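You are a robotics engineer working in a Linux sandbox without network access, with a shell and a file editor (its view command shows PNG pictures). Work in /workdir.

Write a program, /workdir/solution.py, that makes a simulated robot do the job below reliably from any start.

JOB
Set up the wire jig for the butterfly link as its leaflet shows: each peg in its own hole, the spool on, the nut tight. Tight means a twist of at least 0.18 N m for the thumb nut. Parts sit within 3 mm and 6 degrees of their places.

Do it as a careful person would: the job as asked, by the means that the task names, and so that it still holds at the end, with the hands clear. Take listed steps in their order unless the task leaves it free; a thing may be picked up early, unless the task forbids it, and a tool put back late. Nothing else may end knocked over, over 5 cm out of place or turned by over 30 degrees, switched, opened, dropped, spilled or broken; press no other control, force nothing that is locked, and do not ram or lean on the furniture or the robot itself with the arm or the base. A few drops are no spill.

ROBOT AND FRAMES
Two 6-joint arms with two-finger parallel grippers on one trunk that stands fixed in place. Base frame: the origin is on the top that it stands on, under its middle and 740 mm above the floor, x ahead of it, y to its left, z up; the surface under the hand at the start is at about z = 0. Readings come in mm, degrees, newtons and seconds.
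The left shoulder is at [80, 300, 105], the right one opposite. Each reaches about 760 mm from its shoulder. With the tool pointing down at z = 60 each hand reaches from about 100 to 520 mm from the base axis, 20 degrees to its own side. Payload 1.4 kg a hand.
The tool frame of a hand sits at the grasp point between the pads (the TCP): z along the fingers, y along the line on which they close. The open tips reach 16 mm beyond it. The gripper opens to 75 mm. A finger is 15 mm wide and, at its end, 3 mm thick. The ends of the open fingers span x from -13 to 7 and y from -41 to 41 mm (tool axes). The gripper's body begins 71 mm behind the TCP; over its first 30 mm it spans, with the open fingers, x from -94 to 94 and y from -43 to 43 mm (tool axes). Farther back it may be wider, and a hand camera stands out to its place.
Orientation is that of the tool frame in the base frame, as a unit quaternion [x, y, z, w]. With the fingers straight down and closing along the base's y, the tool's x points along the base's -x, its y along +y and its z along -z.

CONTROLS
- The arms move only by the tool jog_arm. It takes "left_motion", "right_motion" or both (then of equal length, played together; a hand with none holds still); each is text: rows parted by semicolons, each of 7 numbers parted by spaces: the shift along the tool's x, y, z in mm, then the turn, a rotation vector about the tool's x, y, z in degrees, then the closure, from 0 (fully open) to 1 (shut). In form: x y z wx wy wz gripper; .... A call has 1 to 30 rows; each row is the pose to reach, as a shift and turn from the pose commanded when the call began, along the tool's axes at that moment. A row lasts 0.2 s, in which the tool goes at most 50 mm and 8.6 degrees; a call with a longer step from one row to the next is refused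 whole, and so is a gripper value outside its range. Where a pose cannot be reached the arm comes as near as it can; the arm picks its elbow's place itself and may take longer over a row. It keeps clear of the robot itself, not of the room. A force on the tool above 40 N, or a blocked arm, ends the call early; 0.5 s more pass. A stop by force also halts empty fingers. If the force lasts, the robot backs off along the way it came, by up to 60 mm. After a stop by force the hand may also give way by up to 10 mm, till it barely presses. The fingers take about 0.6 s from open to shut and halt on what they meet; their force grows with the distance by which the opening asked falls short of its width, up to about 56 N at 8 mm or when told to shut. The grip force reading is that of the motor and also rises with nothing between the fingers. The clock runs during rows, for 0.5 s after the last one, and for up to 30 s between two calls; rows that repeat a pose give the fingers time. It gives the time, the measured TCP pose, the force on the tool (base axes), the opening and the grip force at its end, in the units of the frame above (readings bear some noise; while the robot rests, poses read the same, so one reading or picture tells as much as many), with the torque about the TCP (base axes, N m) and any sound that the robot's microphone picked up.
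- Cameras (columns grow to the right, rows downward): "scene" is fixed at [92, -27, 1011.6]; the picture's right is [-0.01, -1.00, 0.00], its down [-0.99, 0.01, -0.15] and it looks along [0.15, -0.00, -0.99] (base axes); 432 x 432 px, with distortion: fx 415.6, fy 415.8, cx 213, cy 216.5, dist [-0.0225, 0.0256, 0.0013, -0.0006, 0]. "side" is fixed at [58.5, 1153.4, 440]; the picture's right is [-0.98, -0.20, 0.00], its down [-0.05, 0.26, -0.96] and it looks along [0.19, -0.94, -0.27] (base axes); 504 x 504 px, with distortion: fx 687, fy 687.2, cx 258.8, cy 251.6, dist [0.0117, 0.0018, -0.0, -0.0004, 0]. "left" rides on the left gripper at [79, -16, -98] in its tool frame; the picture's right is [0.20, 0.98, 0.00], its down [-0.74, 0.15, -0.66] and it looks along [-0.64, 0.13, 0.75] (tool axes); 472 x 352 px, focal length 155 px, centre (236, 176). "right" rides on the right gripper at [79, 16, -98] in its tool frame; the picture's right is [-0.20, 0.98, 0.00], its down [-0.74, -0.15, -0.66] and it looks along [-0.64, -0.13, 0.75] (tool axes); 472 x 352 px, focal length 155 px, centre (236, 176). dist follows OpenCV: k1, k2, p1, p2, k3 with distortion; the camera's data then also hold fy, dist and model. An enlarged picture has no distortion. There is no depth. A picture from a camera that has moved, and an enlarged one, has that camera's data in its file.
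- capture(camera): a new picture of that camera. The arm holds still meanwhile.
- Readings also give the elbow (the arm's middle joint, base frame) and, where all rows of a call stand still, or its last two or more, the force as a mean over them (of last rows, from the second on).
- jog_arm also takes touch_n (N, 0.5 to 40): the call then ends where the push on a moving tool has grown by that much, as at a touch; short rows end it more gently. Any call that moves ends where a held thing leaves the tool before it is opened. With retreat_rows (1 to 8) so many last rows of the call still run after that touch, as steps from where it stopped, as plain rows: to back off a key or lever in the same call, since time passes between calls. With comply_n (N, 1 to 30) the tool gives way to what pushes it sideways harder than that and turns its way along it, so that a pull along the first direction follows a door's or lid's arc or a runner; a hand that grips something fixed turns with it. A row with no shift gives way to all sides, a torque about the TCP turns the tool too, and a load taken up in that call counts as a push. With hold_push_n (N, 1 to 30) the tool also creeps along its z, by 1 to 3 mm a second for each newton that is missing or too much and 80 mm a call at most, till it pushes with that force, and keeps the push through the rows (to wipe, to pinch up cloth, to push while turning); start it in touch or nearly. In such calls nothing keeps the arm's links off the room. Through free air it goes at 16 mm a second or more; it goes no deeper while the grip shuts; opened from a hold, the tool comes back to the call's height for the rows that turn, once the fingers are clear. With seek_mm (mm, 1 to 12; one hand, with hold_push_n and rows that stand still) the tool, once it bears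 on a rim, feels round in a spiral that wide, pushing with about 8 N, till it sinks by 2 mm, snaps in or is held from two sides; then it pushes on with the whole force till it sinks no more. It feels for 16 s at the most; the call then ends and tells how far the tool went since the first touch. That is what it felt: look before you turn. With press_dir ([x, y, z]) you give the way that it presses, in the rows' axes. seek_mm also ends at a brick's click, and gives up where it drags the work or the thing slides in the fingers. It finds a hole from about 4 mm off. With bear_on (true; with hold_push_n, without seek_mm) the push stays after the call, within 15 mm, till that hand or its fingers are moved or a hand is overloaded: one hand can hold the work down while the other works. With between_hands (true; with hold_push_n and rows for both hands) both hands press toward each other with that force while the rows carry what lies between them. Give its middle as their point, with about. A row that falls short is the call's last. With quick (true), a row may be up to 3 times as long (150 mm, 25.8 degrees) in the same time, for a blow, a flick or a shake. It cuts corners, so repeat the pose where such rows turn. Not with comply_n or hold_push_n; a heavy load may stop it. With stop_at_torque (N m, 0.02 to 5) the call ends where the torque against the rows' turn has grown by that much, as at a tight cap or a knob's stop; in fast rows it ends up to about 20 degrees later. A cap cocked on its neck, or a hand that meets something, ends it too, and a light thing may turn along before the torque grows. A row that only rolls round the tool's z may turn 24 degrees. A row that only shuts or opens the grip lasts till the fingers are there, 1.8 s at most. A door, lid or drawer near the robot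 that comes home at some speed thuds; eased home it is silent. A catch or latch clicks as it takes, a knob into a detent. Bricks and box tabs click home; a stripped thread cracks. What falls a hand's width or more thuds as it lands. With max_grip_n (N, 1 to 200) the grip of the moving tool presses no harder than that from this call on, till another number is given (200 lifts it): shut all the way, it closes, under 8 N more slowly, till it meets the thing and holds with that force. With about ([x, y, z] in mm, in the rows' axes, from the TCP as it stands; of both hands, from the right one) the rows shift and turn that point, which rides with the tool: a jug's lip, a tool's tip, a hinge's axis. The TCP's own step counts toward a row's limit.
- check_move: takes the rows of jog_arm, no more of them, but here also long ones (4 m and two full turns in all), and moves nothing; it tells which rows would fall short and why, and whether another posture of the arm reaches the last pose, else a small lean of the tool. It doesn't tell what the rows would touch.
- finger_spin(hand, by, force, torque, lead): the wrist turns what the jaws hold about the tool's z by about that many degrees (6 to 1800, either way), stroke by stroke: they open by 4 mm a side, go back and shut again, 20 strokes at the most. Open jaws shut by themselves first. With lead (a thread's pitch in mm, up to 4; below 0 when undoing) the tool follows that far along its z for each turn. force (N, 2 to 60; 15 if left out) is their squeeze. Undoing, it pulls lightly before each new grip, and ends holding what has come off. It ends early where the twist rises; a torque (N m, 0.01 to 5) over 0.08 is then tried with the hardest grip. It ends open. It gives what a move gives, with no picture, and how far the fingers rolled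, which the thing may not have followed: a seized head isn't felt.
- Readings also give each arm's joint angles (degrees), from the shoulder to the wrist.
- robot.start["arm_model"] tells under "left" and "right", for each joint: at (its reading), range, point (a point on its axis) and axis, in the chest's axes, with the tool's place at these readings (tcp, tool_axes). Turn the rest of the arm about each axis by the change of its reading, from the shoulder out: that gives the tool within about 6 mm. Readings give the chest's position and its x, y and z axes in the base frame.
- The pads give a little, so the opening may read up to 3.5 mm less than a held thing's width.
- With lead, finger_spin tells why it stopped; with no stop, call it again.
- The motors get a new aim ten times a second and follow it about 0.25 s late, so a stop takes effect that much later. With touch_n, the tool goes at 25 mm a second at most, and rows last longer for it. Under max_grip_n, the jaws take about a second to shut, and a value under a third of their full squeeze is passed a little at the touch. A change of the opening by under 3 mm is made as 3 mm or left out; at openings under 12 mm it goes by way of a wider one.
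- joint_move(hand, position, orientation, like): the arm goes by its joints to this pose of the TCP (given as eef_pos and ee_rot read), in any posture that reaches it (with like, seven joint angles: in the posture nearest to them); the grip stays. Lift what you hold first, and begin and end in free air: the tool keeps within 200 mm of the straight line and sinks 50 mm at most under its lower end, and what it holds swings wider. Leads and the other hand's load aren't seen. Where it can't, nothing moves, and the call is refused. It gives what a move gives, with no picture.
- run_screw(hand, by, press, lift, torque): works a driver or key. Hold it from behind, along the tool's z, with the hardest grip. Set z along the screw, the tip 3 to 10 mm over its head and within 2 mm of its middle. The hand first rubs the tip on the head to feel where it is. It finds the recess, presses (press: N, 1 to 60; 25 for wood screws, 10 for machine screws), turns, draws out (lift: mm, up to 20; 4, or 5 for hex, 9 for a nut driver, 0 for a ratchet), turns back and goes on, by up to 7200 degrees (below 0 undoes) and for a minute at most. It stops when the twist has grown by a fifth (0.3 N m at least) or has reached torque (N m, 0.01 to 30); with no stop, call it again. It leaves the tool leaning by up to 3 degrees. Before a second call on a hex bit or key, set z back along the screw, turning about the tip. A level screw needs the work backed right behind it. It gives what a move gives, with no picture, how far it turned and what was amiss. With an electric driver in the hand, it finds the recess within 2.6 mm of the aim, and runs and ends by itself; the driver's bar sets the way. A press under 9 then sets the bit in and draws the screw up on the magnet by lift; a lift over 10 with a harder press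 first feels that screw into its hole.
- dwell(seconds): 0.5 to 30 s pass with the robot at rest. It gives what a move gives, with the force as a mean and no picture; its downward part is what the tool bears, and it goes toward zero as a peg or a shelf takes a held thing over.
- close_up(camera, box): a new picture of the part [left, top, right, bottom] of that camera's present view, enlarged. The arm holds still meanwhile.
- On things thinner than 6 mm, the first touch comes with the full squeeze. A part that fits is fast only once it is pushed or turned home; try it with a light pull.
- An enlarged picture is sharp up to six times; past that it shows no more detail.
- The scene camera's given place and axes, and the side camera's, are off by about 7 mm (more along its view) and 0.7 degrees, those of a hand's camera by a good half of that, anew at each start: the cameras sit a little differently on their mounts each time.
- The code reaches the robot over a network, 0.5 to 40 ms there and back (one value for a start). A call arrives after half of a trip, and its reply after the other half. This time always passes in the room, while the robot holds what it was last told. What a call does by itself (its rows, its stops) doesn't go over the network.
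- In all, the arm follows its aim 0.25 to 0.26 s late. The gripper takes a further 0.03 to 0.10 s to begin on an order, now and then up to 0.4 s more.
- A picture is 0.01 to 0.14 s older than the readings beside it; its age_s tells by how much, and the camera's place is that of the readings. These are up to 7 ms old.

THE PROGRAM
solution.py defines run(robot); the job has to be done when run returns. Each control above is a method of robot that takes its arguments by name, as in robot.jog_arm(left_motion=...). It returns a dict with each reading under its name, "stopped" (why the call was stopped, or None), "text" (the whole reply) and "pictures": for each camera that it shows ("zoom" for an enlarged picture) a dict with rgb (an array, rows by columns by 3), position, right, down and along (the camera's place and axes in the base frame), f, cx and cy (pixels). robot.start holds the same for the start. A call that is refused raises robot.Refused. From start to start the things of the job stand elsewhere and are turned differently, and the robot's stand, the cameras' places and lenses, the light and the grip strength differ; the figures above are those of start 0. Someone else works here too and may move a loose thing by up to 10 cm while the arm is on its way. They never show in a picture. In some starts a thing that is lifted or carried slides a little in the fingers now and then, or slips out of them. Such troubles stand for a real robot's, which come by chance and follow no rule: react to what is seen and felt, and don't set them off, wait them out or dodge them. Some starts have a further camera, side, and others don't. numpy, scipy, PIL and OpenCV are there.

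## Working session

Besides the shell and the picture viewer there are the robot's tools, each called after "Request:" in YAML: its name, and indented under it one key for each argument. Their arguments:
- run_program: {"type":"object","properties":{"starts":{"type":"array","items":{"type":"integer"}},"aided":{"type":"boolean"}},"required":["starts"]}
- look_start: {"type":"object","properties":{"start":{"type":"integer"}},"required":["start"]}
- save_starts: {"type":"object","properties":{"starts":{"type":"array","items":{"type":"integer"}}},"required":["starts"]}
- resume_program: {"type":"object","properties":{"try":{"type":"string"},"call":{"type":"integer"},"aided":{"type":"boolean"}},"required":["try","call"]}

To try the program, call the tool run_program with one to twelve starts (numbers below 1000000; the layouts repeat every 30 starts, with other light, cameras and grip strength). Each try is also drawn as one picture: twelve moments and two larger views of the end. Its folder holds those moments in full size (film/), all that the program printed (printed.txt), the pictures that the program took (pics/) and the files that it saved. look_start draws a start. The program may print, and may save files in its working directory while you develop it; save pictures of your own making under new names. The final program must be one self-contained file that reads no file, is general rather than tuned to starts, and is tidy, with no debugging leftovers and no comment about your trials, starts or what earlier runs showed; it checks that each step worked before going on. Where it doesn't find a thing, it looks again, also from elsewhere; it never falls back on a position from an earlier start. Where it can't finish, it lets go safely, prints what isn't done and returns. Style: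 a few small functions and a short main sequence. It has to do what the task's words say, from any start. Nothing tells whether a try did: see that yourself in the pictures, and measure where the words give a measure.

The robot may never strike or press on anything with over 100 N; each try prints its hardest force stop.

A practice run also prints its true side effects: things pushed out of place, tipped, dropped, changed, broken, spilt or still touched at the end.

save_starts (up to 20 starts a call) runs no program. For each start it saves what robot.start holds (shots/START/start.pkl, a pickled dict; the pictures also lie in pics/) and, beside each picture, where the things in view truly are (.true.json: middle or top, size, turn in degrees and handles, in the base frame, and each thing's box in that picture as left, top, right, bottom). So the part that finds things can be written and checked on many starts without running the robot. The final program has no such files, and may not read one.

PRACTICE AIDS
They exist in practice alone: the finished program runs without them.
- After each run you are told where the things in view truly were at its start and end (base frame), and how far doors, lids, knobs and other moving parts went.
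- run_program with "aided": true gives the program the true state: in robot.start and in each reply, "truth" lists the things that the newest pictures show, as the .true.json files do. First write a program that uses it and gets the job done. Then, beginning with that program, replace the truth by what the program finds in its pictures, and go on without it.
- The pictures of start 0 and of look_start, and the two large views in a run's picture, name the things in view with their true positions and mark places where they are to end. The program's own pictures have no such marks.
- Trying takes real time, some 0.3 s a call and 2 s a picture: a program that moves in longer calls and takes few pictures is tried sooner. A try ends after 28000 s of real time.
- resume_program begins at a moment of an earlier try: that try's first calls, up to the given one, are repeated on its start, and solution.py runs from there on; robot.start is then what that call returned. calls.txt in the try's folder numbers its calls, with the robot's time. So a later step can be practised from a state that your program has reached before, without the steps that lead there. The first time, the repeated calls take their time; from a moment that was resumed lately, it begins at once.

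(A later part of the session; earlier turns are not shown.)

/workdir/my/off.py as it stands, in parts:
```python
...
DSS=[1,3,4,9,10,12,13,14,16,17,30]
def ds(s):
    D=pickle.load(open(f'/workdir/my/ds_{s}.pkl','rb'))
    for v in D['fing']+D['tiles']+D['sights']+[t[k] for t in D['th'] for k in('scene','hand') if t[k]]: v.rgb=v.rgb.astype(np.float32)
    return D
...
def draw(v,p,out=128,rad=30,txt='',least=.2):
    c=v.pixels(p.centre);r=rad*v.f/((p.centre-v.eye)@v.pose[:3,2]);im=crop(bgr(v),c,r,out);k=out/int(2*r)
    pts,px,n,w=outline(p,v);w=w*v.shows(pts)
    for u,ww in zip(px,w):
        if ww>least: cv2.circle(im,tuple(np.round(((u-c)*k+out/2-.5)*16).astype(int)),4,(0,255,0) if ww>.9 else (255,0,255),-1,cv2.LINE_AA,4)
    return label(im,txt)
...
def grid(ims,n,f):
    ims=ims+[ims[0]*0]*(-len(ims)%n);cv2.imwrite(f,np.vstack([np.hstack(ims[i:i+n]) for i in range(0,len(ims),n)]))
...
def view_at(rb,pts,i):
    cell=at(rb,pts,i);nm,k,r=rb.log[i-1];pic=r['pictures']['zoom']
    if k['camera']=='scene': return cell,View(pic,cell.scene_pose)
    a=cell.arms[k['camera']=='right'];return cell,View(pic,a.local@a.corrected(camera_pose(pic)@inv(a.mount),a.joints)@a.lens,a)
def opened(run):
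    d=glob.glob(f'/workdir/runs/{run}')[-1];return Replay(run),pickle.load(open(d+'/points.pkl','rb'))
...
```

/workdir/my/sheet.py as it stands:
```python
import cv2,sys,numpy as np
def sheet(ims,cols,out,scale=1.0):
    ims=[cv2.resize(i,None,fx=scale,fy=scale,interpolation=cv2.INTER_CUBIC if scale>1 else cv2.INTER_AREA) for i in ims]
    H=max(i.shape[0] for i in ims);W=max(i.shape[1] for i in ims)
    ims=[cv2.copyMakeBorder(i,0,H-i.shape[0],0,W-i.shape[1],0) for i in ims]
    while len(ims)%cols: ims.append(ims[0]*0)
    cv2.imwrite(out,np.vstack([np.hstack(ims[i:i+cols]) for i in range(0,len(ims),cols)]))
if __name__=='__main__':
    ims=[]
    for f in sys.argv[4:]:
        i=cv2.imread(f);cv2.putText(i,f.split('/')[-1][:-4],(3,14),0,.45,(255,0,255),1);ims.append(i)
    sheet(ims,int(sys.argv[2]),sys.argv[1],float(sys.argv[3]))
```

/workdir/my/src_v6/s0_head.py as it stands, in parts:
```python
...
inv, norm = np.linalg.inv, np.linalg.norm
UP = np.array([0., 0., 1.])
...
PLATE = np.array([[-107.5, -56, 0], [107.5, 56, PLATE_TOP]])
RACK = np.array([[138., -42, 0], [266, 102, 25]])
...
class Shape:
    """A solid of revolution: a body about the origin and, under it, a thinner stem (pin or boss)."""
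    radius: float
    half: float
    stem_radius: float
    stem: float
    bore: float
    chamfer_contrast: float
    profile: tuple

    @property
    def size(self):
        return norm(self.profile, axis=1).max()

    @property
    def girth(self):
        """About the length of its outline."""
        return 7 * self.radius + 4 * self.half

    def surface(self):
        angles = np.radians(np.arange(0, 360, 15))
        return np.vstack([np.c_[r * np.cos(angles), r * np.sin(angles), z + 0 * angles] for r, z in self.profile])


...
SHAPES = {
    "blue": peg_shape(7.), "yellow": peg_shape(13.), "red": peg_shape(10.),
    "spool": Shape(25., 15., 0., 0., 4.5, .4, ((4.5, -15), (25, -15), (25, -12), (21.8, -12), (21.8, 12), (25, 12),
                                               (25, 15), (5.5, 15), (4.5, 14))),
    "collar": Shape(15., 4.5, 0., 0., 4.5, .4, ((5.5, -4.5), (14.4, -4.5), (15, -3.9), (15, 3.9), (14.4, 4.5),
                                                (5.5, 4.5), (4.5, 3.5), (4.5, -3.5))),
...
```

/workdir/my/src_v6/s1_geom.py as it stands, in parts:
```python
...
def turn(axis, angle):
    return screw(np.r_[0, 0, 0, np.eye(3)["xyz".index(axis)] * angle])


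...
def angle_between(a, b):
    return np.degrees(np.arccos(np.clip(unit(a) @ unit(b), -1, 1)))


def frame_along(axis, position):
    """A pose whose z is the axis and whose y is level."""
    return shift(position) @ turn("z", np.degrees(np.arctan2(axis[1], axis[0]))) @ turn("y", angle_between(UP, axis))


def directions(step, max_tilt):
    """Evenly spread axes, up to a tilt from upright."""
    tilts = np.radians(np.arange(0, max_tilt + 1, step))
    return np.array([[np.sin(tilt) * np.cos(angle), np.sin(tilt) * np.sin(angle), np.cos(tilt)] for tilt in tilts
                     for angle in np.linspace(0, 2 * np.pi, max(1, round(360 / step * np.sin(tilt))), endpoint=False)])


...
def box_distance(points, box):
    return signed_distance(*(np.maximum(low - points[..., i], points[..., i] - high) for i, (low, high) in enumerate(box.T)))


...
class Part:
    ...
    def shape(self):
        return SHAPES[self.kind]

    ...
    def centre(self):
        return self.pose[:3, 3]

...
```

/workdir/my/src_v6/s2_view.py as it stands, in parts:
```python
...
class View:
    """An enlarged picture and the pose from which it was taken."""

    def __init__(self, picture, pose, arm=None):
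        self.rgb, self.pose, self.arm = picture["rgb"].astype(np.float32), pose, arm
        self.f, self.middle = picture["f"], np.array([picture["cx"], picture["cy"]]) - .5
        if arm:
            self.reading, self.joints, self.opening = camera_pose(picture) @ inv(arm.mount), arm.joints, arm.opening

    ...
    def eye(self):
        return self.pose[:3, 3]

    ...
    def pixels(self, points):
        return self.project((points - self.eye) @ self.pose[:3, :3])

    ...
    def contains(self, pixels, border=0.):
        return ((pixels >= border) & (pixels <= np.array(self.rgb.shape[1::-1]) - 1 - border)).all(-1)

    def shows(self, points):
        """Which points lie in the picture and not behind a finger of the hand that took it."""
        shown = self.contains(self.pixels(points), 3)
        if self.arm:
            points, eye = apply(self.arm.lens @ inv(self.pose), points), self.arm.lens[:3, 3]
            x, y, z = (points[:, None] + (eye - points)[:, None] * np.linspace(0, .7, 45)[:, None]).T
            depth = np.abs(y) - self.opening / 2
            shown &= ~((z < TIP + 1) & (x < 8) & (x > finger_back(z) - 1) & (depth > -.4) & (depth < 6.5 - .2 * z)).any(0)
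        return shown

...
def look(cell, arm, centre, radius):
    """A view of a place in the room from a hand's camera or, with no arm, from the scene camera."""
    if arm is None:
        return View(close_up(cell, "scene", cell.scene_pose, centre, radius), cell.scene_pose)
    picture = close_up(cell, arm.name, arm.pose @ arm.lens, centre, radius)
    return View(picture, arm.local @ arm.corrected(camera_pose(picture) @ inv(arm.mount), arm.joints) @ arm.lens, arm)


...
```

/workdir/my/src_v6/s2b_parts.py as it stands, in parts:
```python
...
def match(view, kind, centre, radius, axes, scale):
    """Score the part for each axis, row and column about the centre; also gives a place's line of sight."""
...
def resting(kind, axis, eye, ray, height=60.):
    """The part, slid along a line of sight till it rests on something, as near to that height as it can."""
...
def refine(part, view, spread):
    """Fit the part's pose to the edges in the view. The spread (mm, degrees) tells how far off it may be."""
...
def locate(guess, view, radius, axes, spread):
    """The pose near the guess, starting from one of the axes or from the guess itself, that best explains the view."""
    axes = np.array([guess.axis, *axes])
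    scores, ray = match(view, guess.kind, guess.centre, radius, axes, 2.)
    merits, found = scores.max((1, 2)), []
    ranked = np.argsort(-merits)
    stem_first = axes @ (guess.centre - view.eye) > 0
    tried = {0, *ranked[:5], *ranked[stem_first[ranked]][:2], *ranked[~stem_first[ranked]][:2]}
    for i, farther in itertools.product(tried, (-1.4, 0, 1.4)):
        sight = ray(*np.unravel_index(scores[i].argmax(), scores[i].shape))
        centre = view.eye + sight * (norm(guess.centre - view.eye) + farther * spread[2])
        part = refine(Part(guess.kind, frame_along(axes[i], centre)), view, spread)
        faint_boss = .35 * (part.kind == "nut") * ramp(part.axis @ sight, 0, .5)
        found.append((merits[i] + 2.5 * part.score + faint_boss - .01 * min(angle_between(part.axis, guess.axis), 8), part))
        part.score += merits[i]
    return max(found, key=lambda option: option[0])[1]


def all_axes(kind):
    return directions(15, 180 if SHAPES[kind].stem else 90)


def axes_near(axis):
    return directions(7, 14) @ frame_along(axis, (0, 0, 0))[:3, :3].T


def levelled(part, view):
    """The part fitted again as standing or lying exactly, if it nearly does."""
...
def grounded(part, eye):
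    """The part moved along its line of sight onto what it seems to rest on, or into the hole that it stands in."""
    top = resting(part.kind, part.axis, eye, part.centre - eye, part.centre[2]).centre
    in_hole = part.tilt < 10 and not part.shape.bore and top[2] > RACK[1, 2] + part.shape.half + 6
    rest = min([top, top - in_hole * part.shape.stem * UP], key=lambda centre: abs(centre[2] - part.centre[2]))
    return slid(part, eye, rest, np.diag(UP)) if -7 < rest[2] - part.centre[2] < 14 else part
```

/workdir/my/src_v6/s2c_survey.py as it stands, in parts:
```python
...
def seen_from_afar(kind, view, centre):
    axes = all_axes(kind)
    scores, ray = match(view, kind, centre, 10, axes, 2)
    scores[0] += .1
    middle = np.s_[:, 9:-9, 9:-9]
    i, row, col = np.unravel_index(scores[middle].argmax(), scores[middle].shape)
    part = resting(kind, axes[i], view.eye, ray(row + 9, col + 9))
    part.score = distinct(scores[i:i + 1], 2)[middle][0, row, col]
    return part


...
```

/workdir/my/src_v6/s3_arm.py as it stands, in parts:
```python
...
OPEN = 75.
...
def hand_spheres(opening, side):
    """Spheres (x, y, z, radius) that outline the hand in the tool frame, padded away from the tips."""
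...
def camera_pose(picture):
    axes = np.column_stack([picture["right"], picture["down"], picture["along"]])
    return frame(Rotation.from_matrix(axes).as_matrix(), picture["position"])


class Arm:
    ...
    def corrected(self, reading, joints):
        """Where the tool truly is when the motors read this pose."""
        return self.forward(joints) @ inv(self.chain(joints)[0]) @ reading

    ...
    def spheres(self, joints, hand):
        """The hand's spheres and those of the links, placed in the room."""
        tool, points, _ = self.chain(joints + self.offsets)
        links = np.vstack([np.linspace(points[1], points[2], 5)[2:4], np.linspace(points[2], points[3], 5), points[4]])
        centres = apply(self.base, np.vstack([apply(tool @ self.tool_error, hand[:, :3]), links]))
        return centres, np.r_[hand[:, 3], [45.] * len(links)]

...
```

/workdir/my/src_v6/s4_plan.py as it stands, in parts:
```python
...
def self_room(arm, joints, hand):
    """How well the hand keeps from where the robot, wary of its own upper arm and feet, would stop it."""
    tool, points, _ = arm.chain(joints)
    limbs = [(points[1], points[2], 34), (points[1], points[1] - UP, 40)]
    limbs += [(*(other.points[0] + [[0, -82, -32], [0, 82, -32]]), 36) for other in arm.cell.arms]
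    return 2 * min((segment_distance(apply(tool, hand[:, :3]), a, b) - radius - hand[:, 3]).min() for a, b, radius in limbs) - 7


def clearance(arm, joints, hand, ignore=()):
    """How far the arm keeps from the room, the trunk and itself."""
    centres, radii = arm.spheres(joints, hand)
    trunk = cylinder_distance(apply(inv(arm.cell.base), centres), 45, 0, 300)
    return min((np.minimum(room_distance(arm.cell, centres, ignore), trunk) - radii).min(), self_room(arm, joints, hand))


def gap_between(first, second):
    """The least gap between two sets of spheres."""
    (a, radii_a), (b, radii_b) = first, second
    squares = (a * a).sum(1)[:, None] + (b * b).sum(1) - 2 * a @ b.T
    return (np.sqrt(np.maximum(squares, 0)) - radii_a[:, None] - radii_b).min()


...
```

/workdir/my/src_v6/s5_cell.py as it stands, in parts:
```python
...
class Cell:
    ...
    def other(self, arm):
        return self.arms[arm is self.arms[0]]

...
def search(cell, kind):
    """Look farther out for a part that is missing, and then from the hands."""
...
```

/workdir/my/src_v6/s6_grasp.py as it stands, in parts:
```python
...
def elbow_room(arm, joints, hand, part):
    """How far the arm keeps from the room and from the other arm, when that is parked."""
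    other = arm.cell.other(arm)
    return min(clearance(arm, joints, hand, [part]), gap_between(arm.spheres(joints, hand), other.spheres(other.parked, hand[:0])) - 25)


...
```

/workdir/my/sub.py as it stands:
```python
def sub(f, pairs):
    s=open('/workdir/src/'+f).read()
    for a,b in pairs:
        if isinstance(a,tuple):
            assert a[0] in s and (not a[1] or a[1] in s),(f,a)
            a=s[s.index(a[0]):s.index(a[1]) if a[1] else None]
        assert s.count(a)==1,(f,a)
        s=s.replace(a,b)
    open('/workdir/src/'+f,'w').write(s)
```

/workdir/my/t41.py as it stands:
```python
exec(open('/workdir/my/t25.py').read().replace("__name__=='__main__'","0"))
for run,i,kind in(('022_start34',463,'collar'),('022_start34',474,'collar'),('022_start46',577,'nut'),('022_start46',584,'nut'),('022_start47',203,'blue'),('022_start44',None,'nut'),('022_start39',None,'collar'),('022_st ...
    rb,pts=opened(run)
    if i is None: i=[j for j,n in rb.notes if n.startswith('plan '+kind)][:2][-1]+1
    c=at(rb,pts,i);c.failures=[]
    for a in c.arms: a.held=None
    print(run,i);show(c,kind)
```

```bash
cd /workdir && python3 - <<'EOF'
exec(open('my/sub.py').read())
sub('s2_view.py',[
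('''    def __init__(self, picture, pose, arm=None):
        self.rgb, self.pose, self.arm = picture["rgb"].astype(np.float32), pose, arm
''','''    def __init__(self, picture, pose, arm=None, screens=()):
        self.rgb, self.pose, self.arm, self.screens = picture["rgb"].astype(np.float32), pose, arm, screens
'''),
('''        """Which points lie in the picture and not behind a finger of the hand that took it."""
        shown = self.contains(self.pixels(points), 3)
''','''        """Which points lie in the picture, and neither behind a screening box nor a finger of the hand that took it."""
        shown = self.contains(self.pixels(points), 3)
        for box in self.screens:
            at_top = points + (self.eye - points) * (box[1, 2] - points[:, 2:]) / (self.eye[2] - points[:, 2:])
            shown &= (points[:, 2] > box[1, 2]) | (box_distance(at_top, box) > .1)
'''),
('''    return View(picture, arm.local @ arm.corrected(camera_pose(picture) @ inv(arm.mount), arm.joints) @ arm.lens, arm)
''','''    pose = arm.local @ arm.corrected(camera_pose(picture) @ inv(arm.mount), arm.joints) @ arm.lens
    return View(picture, pose, arm, [box for box in (PLATE, RACK) if box_distance(centre * [1, 1, 0], box) > 0])
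''')])
sub('s4_plan.py',[
('''wary of its own upper arm and feet,''','''wary of its own upper arm, trunk and feet,'''),
('''(points[1], points[1] - UP, 40)]''','''(points[1], points[1] - UP, 40), (0 * UP, 40 * UP, 55)]''')])
sub('s2b_parts.py',[("if -7 < rest[2] - part.centre[2] < 14 else","if abs(rest[2] - part.centre[2]) < 14 else")])
EOF
cat > my/t44.py <<'EOF'
exec(open('/workdir/my/off.py').read())
import re
def seen_in(view,part,radius,axes):
    seen = locate(part, view, radius, axes, [min(radius, 12) / 2] * 3 + [6] * 3)
    return levelled(locate(seen, view, 3, axes_near(seen.axis), [3, 3, 3, 5, 5, 5]), view)
ims=[]
for run in sys.argv[1:]:
    rb,pts=opened(run);planned=False
    for j,n in rb.notes:
        if n.startswith('plan'): planned=True
        if n.startswith('sight') and planned:
            planned=False
            kind=n.split()[1];ce=np.array(re.search(r'\[(.*?)\]',n)[1].split(),float)
            scr=[b for b in(PLATE,RACK) if 0<box_distance(ce*[1,1,0],b)<25]
            if not scr or ce[2]>28: continue
            c,v=view_at(rb,pts,j);p=min([p for p in c.parts if p.kind==kind],key=lambda p:norm(p.centre-ce))
            for s in ([],scr):
                v.screens=s;x=seen_in(v,p,20,all_axes(kind));print(run,j,kind,len(s),x.centre,grounded(x,v.eye).centre,round(x.tilt),round(x.score,2));ims.append(draw(v,x,200,txt=f'{j} {len(s)}'))
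grid(ims,6,'my/a.png')
EOF
ls -d runs/*start17 runs/*start47 runs/*start77; python3 my/t44.py 025_start77 025_start47 022_start47
```

```text
runs/010_start17
runs/018_start17
runs/022_start47
runs/025_start47
runs/025_start77
025_start77 207 blue 0 [121.39 -15.32  24.95] [120.56 -15.6   26.  ] 43 1.16
025_start77 207 blue 2 [121.39 -15.32  24.95] [120.56 -15.6   26.  ] 43 1.16
025_start77 267 blue 0 [117.72 -15.69  29.06] [120.04 -14.7   26.  ] 43 1.2
025_start77 267 blue 2 [117.72 -15.69  29.06] [120.04 -14.7   26.  ] 43 1.2
025_start47 206 blue 0 [119.02 -14.95  19.63] [119.05 -14.96  19.5 ] 116 1.06
025_start47 206 blue 2 [119.02 -14.95  19.61] [119.05 -14.97  19.5 ] 116 1.26
025_start47 209 blue 0 [118.82 -15.65  19.45] [118.81 -15.65  19.5 ] 116 1.05
025_start47 209 blue 2 [118.81 -15.65  19.46] [118.8  -15.65  19.5 ] 116 1.24
022_start47 206 blue 0 [118.61 -14.56  20.16] [118.3  -14.39  21.5 ] 61 1.3
022_start47 206 blue 2 [118.28 -14.31  21.93] [118.03 -14.17  23.  ] 56 1.28
022_start47 219 blue 0 [125.04 -15.14  18.85] [119.78 -15.91  23.  ] 55 0.95
022_start47 219 blue 2 [121.19 -15.57  21.58] [119.4  -15.83  23.  ] 55 1.06
022_start47 261 blue 0 [117.48 -16.74  22.71] [123.62 -19.05  26.5 ] 66 1.07
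022_start47 261 blue 2 [123.35 -18.63  23.62] [118.47 -16.78  20.5 ] 137 0.93
022_start47 309 blue 0 [119.48 -15.25  22.54] [120.66 -15.93  25.5 ] 45 1.06
022_start47 309 blue 2 [119.51 -15.33  22.93] [120.74 -16.03  26.  ] 43 1.04
022_start47 312 blue 0 [118.27 -15.19  25.  ] [119.45 -15.39  27.5 ] 35 1.01
022_start47 312 blue 2 [118.27 -15.19  25.  ] [119.45 -15.39  27.5 ] 35 1.01
022_start47 382 blue 0 [122.71 -16.94  19.89] [117.56 -16.3   28.  ] 30 1.25
022_start47 382 blue 2 [122.71 -16.94  19.89] [117.56 -16.3   28.  ] 30 1.25
022_start47 388 blue 0 [116.83 -16.28  18.44] [118.84 -17.05  24.5 ] 49 0.86
022_start47 388 blue 2 [116.83 -16.28  18.44] [118.84 -17.05  24.5 ] 49 0.86
```

View /workdir/my/a.png

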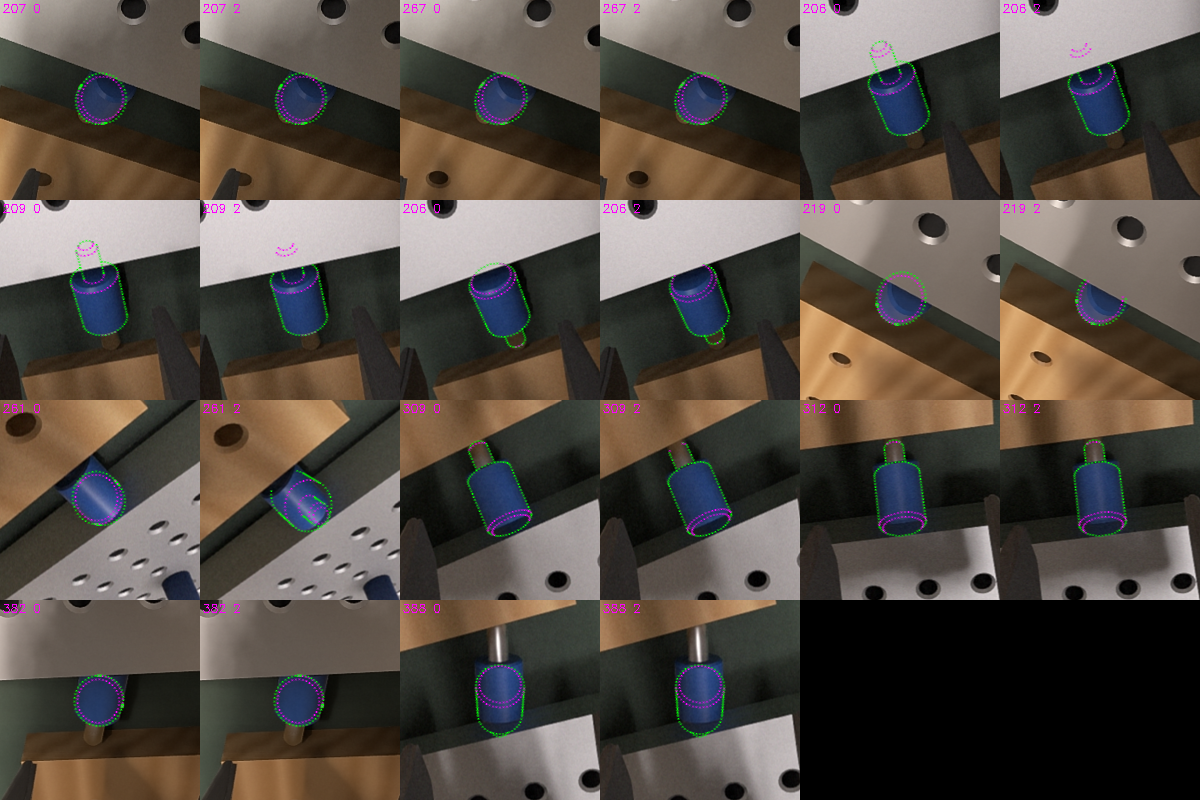

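```bash
cd /workdir && cp my/src_v6/s2_view.py src/s2_view.py && sed -n '/^def postures_over/,/^def /p' src/s5_cell.py; cat > my/t45.py <<'EOF'
exec(open('/workdir/my/off.py').read())
ims=[]
for run in sys.argv[1:]:
    rb,pts=opened(run);ce=np.array([119,-14,20.])
    for i,(nm,k,r) in enumerate(rb.log[:75],1):
        if nm=='close_up' and k['camera']=='scene' and k['box'][2]-k['box'][0]<80 and i>30:
            c,v=view_at(rb,pts,i)
            if norm(v.pixels(ce)-np.array(v.rgb.shape[:2])/2)<25: break
    axes=directions(11,180);scores,ray=match(v,'blue',ce,10,axes,2);m=scores.max((1,2));t=np.round(np.degrees(np.arccos(axes[:,2])))
    print(run,i,{int(x):round(float(m[t==x].max()),2) for x in np.unique(t)})
    for T in (44,66,110):
        j=np.argmax(m*(t==T));p=resting('blue',axes[j],v.eye,ray(*np.unravel_index(scores[j].argmax(),scores[j].shape)),15);ims.append(draw(v,p,200,txt=f'{T} {p.centre.round()}'))
grid(ims,6,'my/a.png')
EOF
python3 my/t45.py 025_start77 025_start47
```

```text
def postures_over(arm, place, slants):
    """For each swing and pitch, a posture about so from which the hand's camera overlooks the place."""
    hand = hand_spheres(OPEN, arm.side)
    for swing, pitch in slants:
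        for scale, extra in itertools.product((1, .6, .3), (0, 10, 20, -20)):
            pose = tool_pose(place, heading_from(arm, place) + swing * scale, pitch + extra) @ shift([-25, 0, -115])
            joints = arm.solve(pose, margin=5.)
            if joints is not None and clearance(arm, joints, hand) > 25:
                yield joints
                break


def finger_outline():
025_start77 52 {0: 0.48, 11: 0.77, 22: 0.96, 33: 0.89, 44: 0.93, 55: 0.88, 66: 0.94, 77: 0.91, 88: 0.93, 99: 0.78, 110: 0.74, 121: 0.69, 132: 0.69, 143: 0.78, 154: 0.87, 165: 0.94, 176: 0.36}
025_start47 52 {0: 0.43, 11: 0.67, 22: 0.86, 33: 0.91, 44: 0.84, 55: 0.92, 66: 0.94, 77: 0.88, 88: 0.9, 99: 0.78, 110: 0.75, 121: 0.82, 132: 0.84, 143: 0.73, 154: 0.9, 165: 0.49, 176: 0.25}
```

View /workdir/my/a.png

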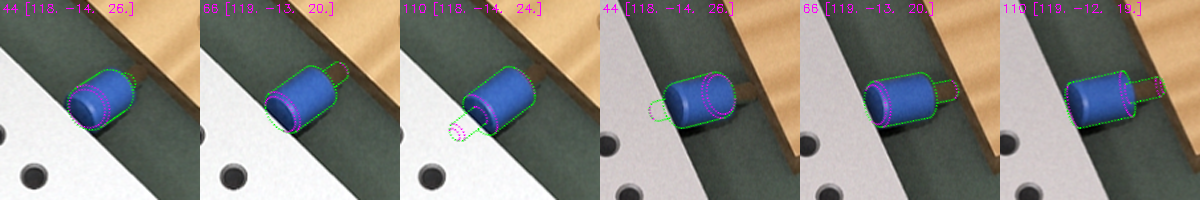

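```bash
cd /workdir && cat > my/t46.py <<'EOF'
exec(open('/workdir/my/off.py').read())
def table(v,ce,kind,spread,rad):
    axes=directions(11,180);scores,ray=match(v,kind,ce,rad,axes,2);m=scores.max((1,2));t=np.round(np.degrees(np.arccos(axes[:,2])));out=[]
    for T in (22,33,44,55,66,88,110,132,165):
        best=None
        for j in np.argsort(-m*(t==T))[:4]:
            s=ray(*np.unravel_index(scores[j].argmax(),scores[j].shape));p=refine(Part(kind,frame_along(axes[j],v.eye+s*norm(ce-v.eye))),v,spread)
            if best is None or m[j]+2.5*p.score>best[0]: best=(m[j]+2.5*p.score,m[j],p)
        out.append(f'{best[2].tilt:.0f}:{best[1]:.2f}/{best[0]:.2f}')
    print(' '.join(out))
ce=np.array([119,-14,20.])
for run,calls in (('025_start77',(52,207,214,222,267)),('025_start47',(52,206,209)),('022_start47',(206,219))):
    rb,pts=opened(run)
    for i in calls:
        c,v=view_at(rb,pts,i);print(run,i,end=' ');table(v,ce,'blue',[3,3,3,6,6,6],10)
EOF
python3 my/t46.py
```

```text
025_start77 52 23:0.96/1.28 32:0.88/1.10 43:0.82/1.25 55:0.88/1.18 66:0.94/1.61 88:0.93/1.07 109:0.74/0.87 135:0.69/0.96 164:0.94/0.87
025_start77 207 26:0.60/0.86 36:0.77/1.53 42:0.80/1.36 56:0.70/1.28 66:0.62/1.60 89:0.44/0.46 109:0.43/0.91 136:0.66/1.06 163:0.25/0.10
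025_start77 214 23:0.44/0.46 40:0.73/1.35 41:0.86/1.61 56:0.64/1.16 66:0.61/1.57 86:0.46/0.35 114:0.41/1.12 130:0.61/0.98 160:0.16/0.03
025_start77 222 22:0.16/0.07 34:0.28/0.31 44:0.54/0.93 53:0.40/0.81 66:0.42/1.14 88:0.20/0.41 113:0.26/0.52 134:0.43/0.81 164:0.14/0.10
025_start77 267 24:0.59/0.63 35:0.86/1.23 43:0.78/1.37 57:0.70/1.18 66:0.61/1.58 87:0.42/0.24 109:0.43/0.87 135:0.64/0.86 161:0.21/0.01
025_start47 52 23:0.86/0.97 31:0.91/1.29 48:0.83/1.31 56:0.92/1.52 66:0.94/1.95 85:0.90/1.05 110:0.73/1.01 129:0.84/1.28 165:0.48/0.30
025_start47 206 20:0.67/1.31 35:0.79/1.24 46:0.96/1.34 56:0.85/1.49 65:0.93/2.08 89:0.86/1.30 112:0.70/1.39 131:0.60/1.00 166:0.68/0.95
025_start47 209 20:0.85/1.19 34:0.76/1.15 45:0.94/1.38 56:0.83/1.51 65:0.91/2.04 90:0.85/1.15 116:0.68/1.51 131:0.60/0.87 167:0.74/0.81
022_start47 206 20:0.73/1.47 36:0.84/1.20 46:0.97/1.42 56:0.85/1.53 65:0.94/2.12 88:0.91/1.33 113:0.70/1.44 131:0.61/1.02 163:0.82/0.72
022_start47 219 23:0.17/-0.09 34:0.28/0.28 42:0.37/0.45 54:0.61/1.26 66:0.37/0.98 91:0.30/0.00 110:0.25/0.43 128:0.50/0.42 112:-0.00/-0.48
```

```bash
cd /workdir && python3 - <<'EOF'
exec(open('my/sub.py').read())
sub('s0_head.py',[
('''    def surface(self):
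''','''    @property
    def propped(self):
        """Its tilt when it lies on the rim of its body and the end of its stem."""
        return 90 - np.degrees(np.arctan2(self.radius - self.stem_radius, self.stem - .7))

    def surface(self):
''')])
sub('s2b_parts.py',[
('''    stem_first = axes @ (guess.centre - view.eye) > 0
    tried = {0, *ranked[:5], *ranked[stem_first[ranked]][:2], *ranked[~stem_first[ranked]][:2]}
''','''    stem_first, tilts = axes @ (guess.centre - view.eye) > 0, np.degrees(np.arccos(axes[:, 2].clip(-1, 1)))
    groups = [stem_first, ~stem_first] + [np.abs(tilts - tilt) < .1 for tilt in (0, guess.shape.propped, 90, 180)]
    tried = {0, *ranked[:5]}.union(*(ranked[group[ranked]][:2] for group in groups))
'''),
('''def all_axes(kind):
    return directions(15, 180 if SHAPES[kind].stem else 90)
''','''def all_axes(kind):
    shape = SHAPES[kind]
    propped = [(turn("z", heading) @ turn("y", shape.propped))[:3, 2] for heading in range(0, 360, 10)]
    return np.vstack([directions(15, 180), propped]) if shape.stem else directions(15, 90)
''')])
sub('s2c_survey.py',[
('''    part = resting(kind, axes[i], view.eye, ray(row + 9, col + 9))
''','''    seen = locate(resting(kind, axes[i], view.eye, ray(row + 9, col + 9)), view, 6, axes, [3, 3, 3, 4, 4, 4])
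    part = resting(kind, levelled(seen, view).axis, view.eye, seen.centre - view.eye)
''')])
EOF
cat > my/t47.py <<'EOF'
exec(open('/workdir/my/off.py').read())
D=ds(17);print(D.keys());print({k:(type(v).__name__ if not isinstance(v,(Part,dict,str)) else v) for k,v in D['th'][0].items()},len(D['th']));print([round(s.propped) for s in SHAPES.values()])
EOF
python3 my/t47.py; grep -l "seen_from_afar" my/*.py
```

```text
dict_keys(['cell', 'fing', 'tiles', 'sights', 'th', 'start', 'lifted'])
{'name': 'small blue peg', 'centre': 'list', 'size': 'list', 'yaw': 'float', 'tilt': 'int', 'foot_top_z': 'list', 'kind': 'blue', 'X': 'ndarray', 'scene': 'View', 'hand': 'NoneType'} 11
[69, 46, 56, -2, -3, 36]
my/t13.py
```

```bash
cd /workdir && cat > my/t47.py <<'EOF'
exec(open('/workdir/my/off.py').read())
def old(kind, view, centre):
    axes = directions(15, 180 if SHAPES[kind].stem else 90)
    scores, ray = match(view, kind, centre, 10, axes, 2)
    scores[0] += .1
    middle = np.s_[:, 9:-9, 9:-9]
    i, row, col = np.unravel_index(scores[middle].argmax(), scores[middle].shape)
    return resting(kind, axes[i], view.eye, ray(row + 9, col + 9))
n=0;t0=time.time();bad=[0,0]
for s in DSS:
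    for t in ds(s)['th']:
        if t['scene'] is None: continue
        a,b=old(t['kind'],t['scene'],t['X']),seen_from_afar(t['kind'],t['scene'],t['X']);n+=1
        T=t['tilt'] if SHAPES[t['kind']].stem else min(t['tilt'],180-t['tilt'])
        e=[abs(p.tilt-T)>7 for p in(a,b)];bad=np.add(bad,e)
        if any(e): print(s,t['kind'],T,round(a.tilt),round(b.tilt),(a.centre-t['X']).round(),(b.centre-t['X']).round())
print(n,bad,time.time()-t0)
EOF
python3 my/t47.py
```

```text
1 blue 0 0 14 [-1.  4.  5.] [-0.  5.  4.]
1 blue 0 0 17 [-1.  3.  5.] [1. 5. 4.]
1 red 90 90 51 [-1.  8.  0.] [-3.  7.  4.]
3 blue 0 0 18 [-1.  3.  5.] [1. 4. 4.]
3 collar 41 0 42 [-2.  4.  2.] [-2.  5.  0.]
4 blue 0 15 14 [2. 1. 4.] [3. 1. 4.]
4 nut 0 0 12 [ 0. -2.  2.] [ 1. -1.  4.]
9 blue 0 0 14 [-2. -0.  5.] [-4.  0.  4.]
9 blue 0 15 15 [-5.  0.  4.] [-5.  1.  4.]
9 nut 47 15 41 [ 3. -1.  7.] [-5.  1.  0.]
10 blue 0 15 12 [-2.  3.  4.] [-2.  3.  5.]
10 blue 0 15 13 [-2.  2.  5.] [-1.  2.  4.]
10 blue 0 0 9 [-3.  6.  5.] [-3.  6.  5.]
10 red 90 165 90 [5. 1. 1.] [7. 1. 0.]
10 collar 0 60 7 [ 2.  7. 10.] [-1. 10.  2.]
10 nut 0 135 0 [3. 8. 5.] [-2. 12.  2.]
12 blue 0 0 15 [-0.  5.  5.] [2. 5. 4.]
12 blue 0 0 11 [-0.  6.  5.] [1. 7. 5.]
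12 collar 21 0 16 [-0.  7. -4.] [-1.  7.  1.]
12 nut 24 0 24 [-0.  6.  0.] [-0.  8.  2.]
13 blue 0 15 16 [0. 4. 4.] [0. 4. 4.]
13 blue 66 45 68 [-5. -0.  8.] [-6.  1.  2.]
13 collar 21 30 21 [0. 1. 2.] [-1.  2.  0.]
14 blue 0 0 10 [-1.  3.  5.] [-2.  3.  5.]
14 blue 0 0 13 [-1.  2.  5.] [-3.  3.  5.]
16 blue 0 0 10 [1. 3. 5.] [2. 3. 5.]
16 nut 53 45 49 [-2. -1.  0.] [-1. -1.  0.]
17 blue 0 0 13 [1. 5. 5.] [1. 6. 5.]
17 blue 66 75 66 [-5.  4.  1.] [-5.  4.  2.]
17 blue 0 0 12 [0. 4. 5.] [1. 5. 5.]
30 blue 0 0 13 [-3. -0.  5.] [-3.  2.  5.]
30 blue 0 0 18 [-3.  1.  5.] [-6.  3.  4.]
121 [16 22] 181.99313521385193
```

```bash
cd /workdir && python3 - <<'EOF'
exec(open('my/sub.py').read())
sub('s2b_parts.py',[
('''    groups = [stem_first, ~stem_first] + [np.abs(tilts - tilt) < .1 for tilt in (0, guess.shape.propped, 90, 180)]
    tried = {0, *ranked[:5]}.union(*(ranked[group[ranked]][:2] for group in groups))
''','''    at_rest = np.abs(tilts - np.c_[[0, guess.shape.propped, 90, 180]]) < .01
    tried = {0, *ranked[:5]}.union(*(ranked[group[ranked]][:2] for group in (stem_first, ~stem_first, *at_rest)))
'''),
('''        found.append((merits[i] + 2.5 * part.score + faint_boss - .01 * min(angle_between(part.axis, guess.axis), 8), part))
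''','''        likely = .15 * at_rest[:, i].any() - .01 * min(angle_between(part.axis, guess.axis), 8)
        found.append((merits[i] + 2.5 * part.score + faint_boss + likely, part))
''')])
sub('s2c_survey.py',[
('''    part = resting(kind, levelled(seen, view).axis, view.eye, seen.centre - view.eye)
''','''    upright = seen.tilt < (13 if seen.shape.bore else 22)
    part = resting(kind, UP if upright else levelled(seen, view).axis, view.eye, seen.centre - view.eye)
''')])
EOF
python3 my/t47.py; sed -i 's/for s in (\[\],scr)/for s in ([],)/' my/t44.py; python3 my/t44.py 025_start77 025_start47 022_start47
```

```text
1 red 90 90 51 [-1.  8.  0.] [-3.  7.  4.]
3 collar 41 0 42 [-2.  4.  2.] [-2.  5.  0.]
4 blue 0 15 0 [2. 1. 4.] [2. 1. 5.]
9 blue 0 15 0 [-5.  0.  4.] [-4.  1.  5.]
9 nut 47 15 41 [ 3. -1.  7.] [-5.  1.  0.]
10 blue 0 15 0 [-2.  3.  4.] [-2.  3.  5.]
10 blue 0 15 0 [-2.  2.  5.] [-2.  2.  5.]
10 red 90 165 90 [5. 1. 1.] [7. 1. 0.]
10 collar 0 60 0 [ 2.  7. 10.] [-1. 10. -1.]
10 nut 0 135 0 [3. 8. 5.] [-2. 12.  2.]
12 collar 21 0 16 [-0.  7. -4.] [-1.  7.  1.]
12 nut 24 0 24 [-0.  6.  0.] [-0.  8.  2.]
13 blue 0 15 0 [0. 4. 4.] [0. 4. 5.]
13 blue 66 45 68 [-5. -0.  8.] [-6.  1.  2.]
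13 collar 21 30 21 [0. 1. 2.] [-1.  2.  0.]
16 nut 53 45 49 [-2. -1.  0.] [-1. -1.  0.]
17 blue 66 75 66 [-5.  4.  1.] [-5.  4.  2.]
121 [16  1] 175.6883029937744
025_start77 207 blue 0 [119.64 -14.32  22.5 ] [121.17 -13.78  20.5 ] 66 1.01
025_start77 267 blue 0 [119.53 -13.3   22.48] [120.99 -12.66  20.5 ] 66 0.99
025_start47 206 blue 0 [118.08 -14.85  20.78] [118.15 -14.88  20.5 ] 65 1.4
025_start47 209 blue 0 [118.36 -15.73  19.08] [118.   -15.58  20.5 ] 66 1.39
022_start47 206 blue 0 [118.26 -14.45  20.95] [118.37 -14.51  20.5 ] 65 1.43
022_start47 219 blue 0 [125.06 -15.15  18.82] [119.76 -15.92  23.  ] 55 0.95
022_start47 261 blue 0 [117.36 -16.71  22.66] [123.58 -19.05  26.5 ] 66 1.02
022_start47 309 blue 0 [119.96 -14.77  19.89] [120.01 -14.8   20.  ] 66 1.29
022_start47 312 blue 0 [118.57 -14.9   20.34] [118.42 -14.87  20.  ] 66 1.02
022_start47 382 blue 0 [117.05 -15.84  21.74] [119.92 -16.19  17.  ] 90 0.91
022_start47 388 blue 0 [119.58 -16.71  15.98] [119.9  -16.84  17.  ] 90 1.08
```

```bash
cd /workdir && python3 - <<'EOF'
exec(open('my/sub.py').read())
sub('s6_grasp.py',[
('''    return min(clearance(arm, joints, hand, [part]), gap_between(arm.spheres(joints, hand), other.spheres(other.parked, hand[:0])) - 25)
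''','''    parked = other.spheres(other.parked, hand_spheres(OPEN, other.side)[::3])
    return min(clearance(arm, joints, hand, [part]), gap_between(arm.spheres(joints, hand), parked) - 25)
''')])
EOF
my/build.sh; time python3 my/t41.py 2>&1 | cut -c1-200
```

```text
022_start34 463
plan collar [-255.88  103.02   13.5 ] 45 right cost 30.605717772024768 6.405717772024768 hold [ 0.5   2.29 24.76] [-0.    0.98 -0.21] open 18.30029258049212 [67.4  46.24 60.19 51.84 63.52 42.23]
   tool z [-0.54  0.1  -0.84] x [-0.18 -0.98 -0.  ] blind 0.0 t 5.3
   seat inf None
   rest [ 25. 110.  21.] [-0.43  0.25  0.87] 3.6395569846928852 12.9
022_start34 474
plan collar [-263.88  100.35   13.  ] 41 right cost 33.240448379102205 10.240448379102201 hold [ 0.5 -0.  27. ] [-0.  1.  0.] open 17.0 [62.72 46.99 68.56 39.16 45.04 33.35]
   tool z [-0.76  0.01 -0.65] x [-0.02 -1.   -0.  ] blind 0.0 t 5.0
   seat inf None
   rest [ 25.  110.   23.5] [-0.71  0.    0.71] 2.863732737424881 10.6
022_start46 577
plan nut [-262.29  -62.79   12.  ] 45 right cost 37.630983070417564 13.430983070417565 hold [ 0.5   2.13 25.28] [ 0.    0.98 -0.21] open 17.485172118798292 [70.55 38.93 72.71 41.89 68.71 48.63]
   tool z [-0.54 -0.1  -0.84] x [ 0.18 -0.98 -0.  ] blind 5.1 t 38.3
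   seat inf None
   rest [ 55.  110.   21.5] [-0.43  0.25  0.87] 3.500765850191036 39.5
022_start46 584
plan nut [-267.41  -63.81   12.5 ] 51 right cost 29.442720898314185 6.4427208983141835 hold [ 0.5  0.  23.5] [0. 1. 0.] open 16.95 [71.36 30.69 90.95 22.42 70.58 60.81]
   tool z [-0.63 -0.01 -0.77] x [ 0.01 -1.   -0.  ] blind 0.0 t 1.0
   seat inf None
   rest [ 55. 110.  22.] [-0.35  0.61  0.71] 3.4346982626926237 3.3
022_start47 203
plan blue [119.47 -12.21  19.  ] 75 right cost 33.119085917173415 17.119085917173415 hold [-0.54  0.   15.86] [ 1.  0. -0.] open 21.86 [ 24.16  -4.78 124.36  54.09  73.72 112.63]
   tool z [-0.26  0.04 -0.97] x [-0.96  0.13  0.26] blind 3.2 t 8.7
   seat inf None
   rest [-20. 110.  17.] [-0.87 -0.5   0.  ] 1.9177479285300736 9.1
022_start44 510
plan nut [-252.88 -110.32   13.5 ] 62 left cost 22.877743533359737 0.8777435333597385 hold [ 0.5  0.  12. ] [ 1.  0. -0.] open 39.4 [ -8.55   6.06 123.33  76.41  95.78 -21.08]
   tool z [-0.09 -0.46 -0.88] x [-0.17 -0.87  0.47] blind 0.0 t 0.7
   seat inf None
   rest [-50. 110.  22.] [-0.71  0.   -0.71] 0.9185978805533288 4.1
022_start39 556
plan collar [-130.77  -96.45   11.  ] 30 left cost 30.594358412643373 6.194358412643373 hold [-3.71 -0.   13.87] [ 0.77  0.   -0.64] open 43.0 [ -5.83  -3.54 129.02  71.62  77.97   5.  ]
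   tool z [ 0.2  -0.32 -0.93] x [ 0.17 -0.92  0.35] blind 0.0 t 5.3
   seat 6.043845588419019 [0.64 0.   0.77]
022_start35 589
plan nut [-237.19 -130.1     4.5 ] 180 left cost 22.420253983507564 5.820253983507561 hold [-0.2   0.   15.94] [-0.17  0.    0.98] open 34.4 [124.03 -12.77 132.92  61.21  99.18 -94.22]
   tool z [ 0.17  0.04 -0.98] x [0.95 0.25 0.18] blind 0.0 t 1.3
   seat inf None
   rest [-65.  110.   14.5] [ 0.  0. -1.] 1.2927227522478768 2.6
022_start42 673
plan nut [-226.29 -103.79   11.5 ] 24 left cost 4.499776164764166 3.005308347348481 hold [ 1.29  0.   13.84] [-0. -0. -1.] open 39.4 [ 73.52 -30.85 138.66  71.16 111.46  76.29]
   tool z [-0.05  0.41 -0.91] x [-0.14 -0.91 -0.4 ] blind 0.0 t 0.3
   seat 1.4109909355681618 [-0. -1. -0.]
real	1m30.785s
user	1m28.899s
sys	0m1.511s
```

Request:
run_program:
  starts: [77,107,43]

```text
start 77: the program ran to its end; ended at 1235 s after 822 calls; force stops 0; side effects: none; picture: runs/027_start77/film.png
truly, at the start (base frame, mm): small blue peg middle [211.0, -136.0, 25.0], turned 83.0 degrees; small blue peg middle [280.0, -112.0, 18.0], turned -114.0 degrees; small blue peg middle [423.0, 49.0, 25.0], turned -6.0 degrees; small blue peg middle [193.0, -64.0, 25.0], turned 152.0 degrees; medium red peg middle [329.0, -139.0, 29.0], turned -79.0 degrees; medium red peg middle [459.0, -229.0, 15.0], turned -158.0 degrees; large yellow peg middle [247.0, -283.0, 15.0], turned 24.0 degrees; large yellow peg middle [378.0, -5.0, 25.0], turned 90.0 degrees; copper wire spool middle [438.0, -90.0, 25.0], turned -38.0 degrees; brake collar middle [374.0, 280.0, 15.0], turned 81.0 degrees; thumb nut middle [177.0, 183.0, 17.0], turned 44.0 degrees; short brown ring cone middle [565.0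, 385.0, 28.0], turned -79.0 degrees; teal t-shirt middle [422.0, -518.0, 36.0], its own corners (two of the hem, then the upper outer ends) [[442.0, -595.0, 5.0], [420.0, -526.0, 5.0], [508.0, -450.0, 5.0], [357.0, -587.0, 5.0]], the middle of its top edge [428.0, -431.0, 9.0], 20% lying open; tall brown ring cone middle [585.0, 435.0, 40.0], turned -79.0 degrees; white basket middle [431.0, -519.0, 43.0], turned 11.0 degrees; short beige ring cone middle [543.0, 493.0, 28.0], turned -79.0 degrees
truly, at the end (base frame, mm): small blue peg middle [310.0, -14.0, 32.0], turned 88.0 degrees; small blue peg middle [267.0, -77.0, 32.0], turned 99.0 degrees; small blue peg middle [246.0, 29.0, 32.0], turned -128.0 degrees; small blue peg middle [274.0, -21.0, 32.0], turned 148.0 degrees; medium red peg middle [243.0, -46.0, 32.0], turned 28.0 degrees; medium red peg middle [235.0, -10.0, 32.0], turned -130.0 degrees; large yellow peg middle [299.0, -53.0, 32.0], turned 53.0 degrees; large yellow peg middle [285.0, 18.0, 32.0], turned -31.0 degrees; copper wire spool middle [253.0, 82.0, 43.0], turned 148.0 degrees; brake collar middle [254.0, 82.0, 62.0], turned -26.0 degrees; thumb nut middle [253.0, 82.0, 74.0], turned -94.0 degrees; teal t-shirt middle [422.0, -518.0, 36.0], its own corners (two of the hem, then the upper outer ends) [[442.0, -595.0, 5.0], [420.0, -526.0, 5.0], [508.0, -450.0, 5.0], [357.0, -587.0, 5.0]], the middle of its top edge [428.0, -431.0, 9.0], 20% lying open; white basket middle [431.0, -519.0, 43.0], turned 11.0 degrees; short beige ring cone middle [543.0, 493.0, 28.0], turned -79.0 degrees
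spool: the spool is not where it was
collar: stopped in row 5 (left hand): the held thing left the tool; the commanded pose is now the measured one

start 107: the program ran to its end; ended at 1112 s after 772 calls; force stops 0; side effects: none; picture: runs/027_start107/film.png
truly, at the start (base frame, mm): small blue peg middle [211.0, -136.0, 25.0], turned 83.0 degrees; small blue peg middle [280.0, -112.0, 18.0], turned -114.0 degrees; small blue peg middle [423.0, 49.0, 25.0], turned -6.0 degrees; small blue peg middle [193.0, -64.0, 25.0], turned 152.0 degrees; medium red peg middle [329.0, -139.0, 29.0], turned -79.0 degrees; medium red peg middle [459.0, -229.0, 15.0], turned -158.0 degrees; large yellow peg middle [247.0, -283.0, 15.0], turned 24.0 degrees; large yellow peg middle [378.0, -5.0, 25.0], turned 90.0 degrees; copper wire spool middle [438.0, -90.0, 25.0], turned -38.0 degrees; brake collar middle [374.0, 280.0, 15.0], turned 81.0 degrees; thumb nut middle [177.0, 183.0, 17.0], turned 44.0 degrees; short brown ring cone middle [565.0, 385.0, 28.0], turned -79.0 degrees; teal t-shirt middle [422.0, -518.0, 36.0], its own corners (two of the hem, then the upper outer ends) [[442.0, -595.0, 5.0], [420.0, -526.0, 5.0], [508.0, -450.0, 5.0], [357.0, -587.0, 5.0]], the middle of its top edge [428.0, -431.0, 9.0], 20% lying open; white basket middle [431.0, -519.0, 43.0], turned 11.0 degrees; short beige ring cone middle [543.0, 493.0, 28.0], turned -79.0 degrees; wire jig leaflet middle [581.0, 70.0, 133.0], turned -79.0 degrees
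truly, at the end (base frame, mm): small blue peg middle [310.0, -13.0, 32.0], turned 98.0 degrees; small blue peg middle [268.0, -76.0, 32.0], turned 111.0 degrees; small blue peg middle [246.0, 29.0, 32.0], turned 96.0 degrees; small blue peg middle [274.0, -20.0, 32.0], turned 144.0 degrees; medium red peg middle [243.0, -45.0, 32.0], turned 27.0 degrees; medium red peg middle [236.0, -10.0, 32.0], turned -134.0 degrees; large yellow peg middle [299.0, -52.0, 32.0], turned 53.0 degrees; large yellow peg middle [285.0, 19.0, 32.0], turned -46.0 degrees; copper wire spool middle [254.0, 83.0, 43.0], turned -8.0 degrees; brake collar middle [254.0, 83.0, 62.0], turned 58.0 degrees; thumb nut middle [254.0, 83.0, 74.0], turned 81.0 degrees; teal t-shirt middle [422.0, -518.0, 36.0], its own corners (two of the hem, then the upper outer ends) [[442.0, -595.0, 5.0], [420.0, -526.0, 5.0], [508.0, -450.0, 5.0], [357.0, -587.0, 5.0]], the middle of its top edge [428.0, -431.0, 9.0], 20% lying open; white basket middle [431.0, -519.0, 43.0], turned 11.0 degrees; short beige ring cone middle [543.0, 493.0, 28.0], turned -79.0 degrees
collar: it is not clear how the collar lies

start 43: the program ran to its end; ended at 2206 s after 1372 calls; force stops 0; side effects: none; picture: runs/027_start43/film.png
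truly, at the start (base frame, mm): small blue peg middle [320.0, -246.0, 15.0], turned -76.0 degrees; small blue peg middle [275.0, -76.0, 18.0], turned -32.0 degrees; small blue peg middle [401.0, 87.0, 25.0], turned -60.0 degrees; small blue peg middle [234.0, -63.0, 25.0], turned 123.0 degrees; medium red peg middle [381.0, -14.0, 25.0], turned 76.0 degrees; medium red peg middle [394.0, -227.0, 10.0], turned -8.0 degrees; large yellow peg middle [282.0, -257.0, 15.0], turned -28.0 degrees; large yellow peg middle [472.0, 181.0, 25.0], turned -48.0 degrees; copper wire spool middle [348.0, 218.0, 25.0], turned 176.0 degrees; brake collar middle [335.0, 323.0, 9.0], turned 177.0 degrees; thumb nut middle [195.0, 211.0, 17.0], turned -33.0 degrees; teal t-shirt middle [407.0, -490.0, 36.0], its own corners (two of the hem, then the upper outer ends) [[421.0, -568.0, 5.0], [405.0, -497.0, 5.0], [500.0, -430.0, 5.0], [337.0, -553.0, 5.0]], the middle of its top edge [421.0, -404.0, 9.0], 20% lying open; white basket middle [417.0, -492.0, 43.0], turned 6.0 degrees; short brown ring cone middle [629.0, 397.0, 28.0], turned -84.0 degrees; wire jig middle [300.0, 51.0, 46.0], turned -84.0 degrees; wire jig leaflet middle [619.0, 79.0, 133.0], turned -84.0 degrees
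truly, at the end (base frame, mm): small blue peg middle [304.0, 19.0, 32.0], turned 30.0 degrees; small blue peg middle [292.0, -37.0, 32.0], turned 139.0 degrees; small blue peg middle [281.0, 71.0, 32.0], turned 154.0 degrees; small blue peg middle [340.0, 23.0, 32.0], turned 47.0 degrees; medium red peg middle [267.0, 33.0, 32.0], turned -58.0 degrees; medium red peg middle [271.0, -3.0, 32.0], turned 74.0 degrees; large yellow peg middle [319.0, 57.0, 32.0], turned 124.0 degrees; large yellow peg middle [326.0, -15.0, 32.0], turned -32.0 degrees; copper wire spool middle [293.0, 123.0, 43.0], turned -177.0 degrees; brake collar middle [293.0, 124.0, 62.0], turned 103.0 degrees; thumb nut middle [293.0, 123.0, 74.0], turned 49.0 degrees; teal t-shirt middle [407.0, -490.0, 36.0], its own corners (two of the hem, then the upper outer ends) [[421.0, -568.0, 5.0], [405.0, -497.0, 5.0], [500.0, -430.0, 5.0], [337.0, -553.0, 5.0]], the middle of its top edge [421.0, -404.0, 9.0], 20% lying open; white basket middle [417.0, -492.0, 43.0], turned 6.0 degrees; wire jig middle [301.0, 51.0, 46.0], turned -84.0 degrees
blue: the blue is not in the fingers
blue: stopped in row 1 (left hand): the held thing left the tool; the commanded pose is now the measured one
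blue: stopped in row 10 (left hand): the held thing left the tool; the commanded pose is now the measured one
blue: the blue is not where it was
blue: the left hand did not get there
blue: the blue is not where it was
blue: the left hand did not get there
blue: the blue is not where it was
blue: the left hand did not get there
```

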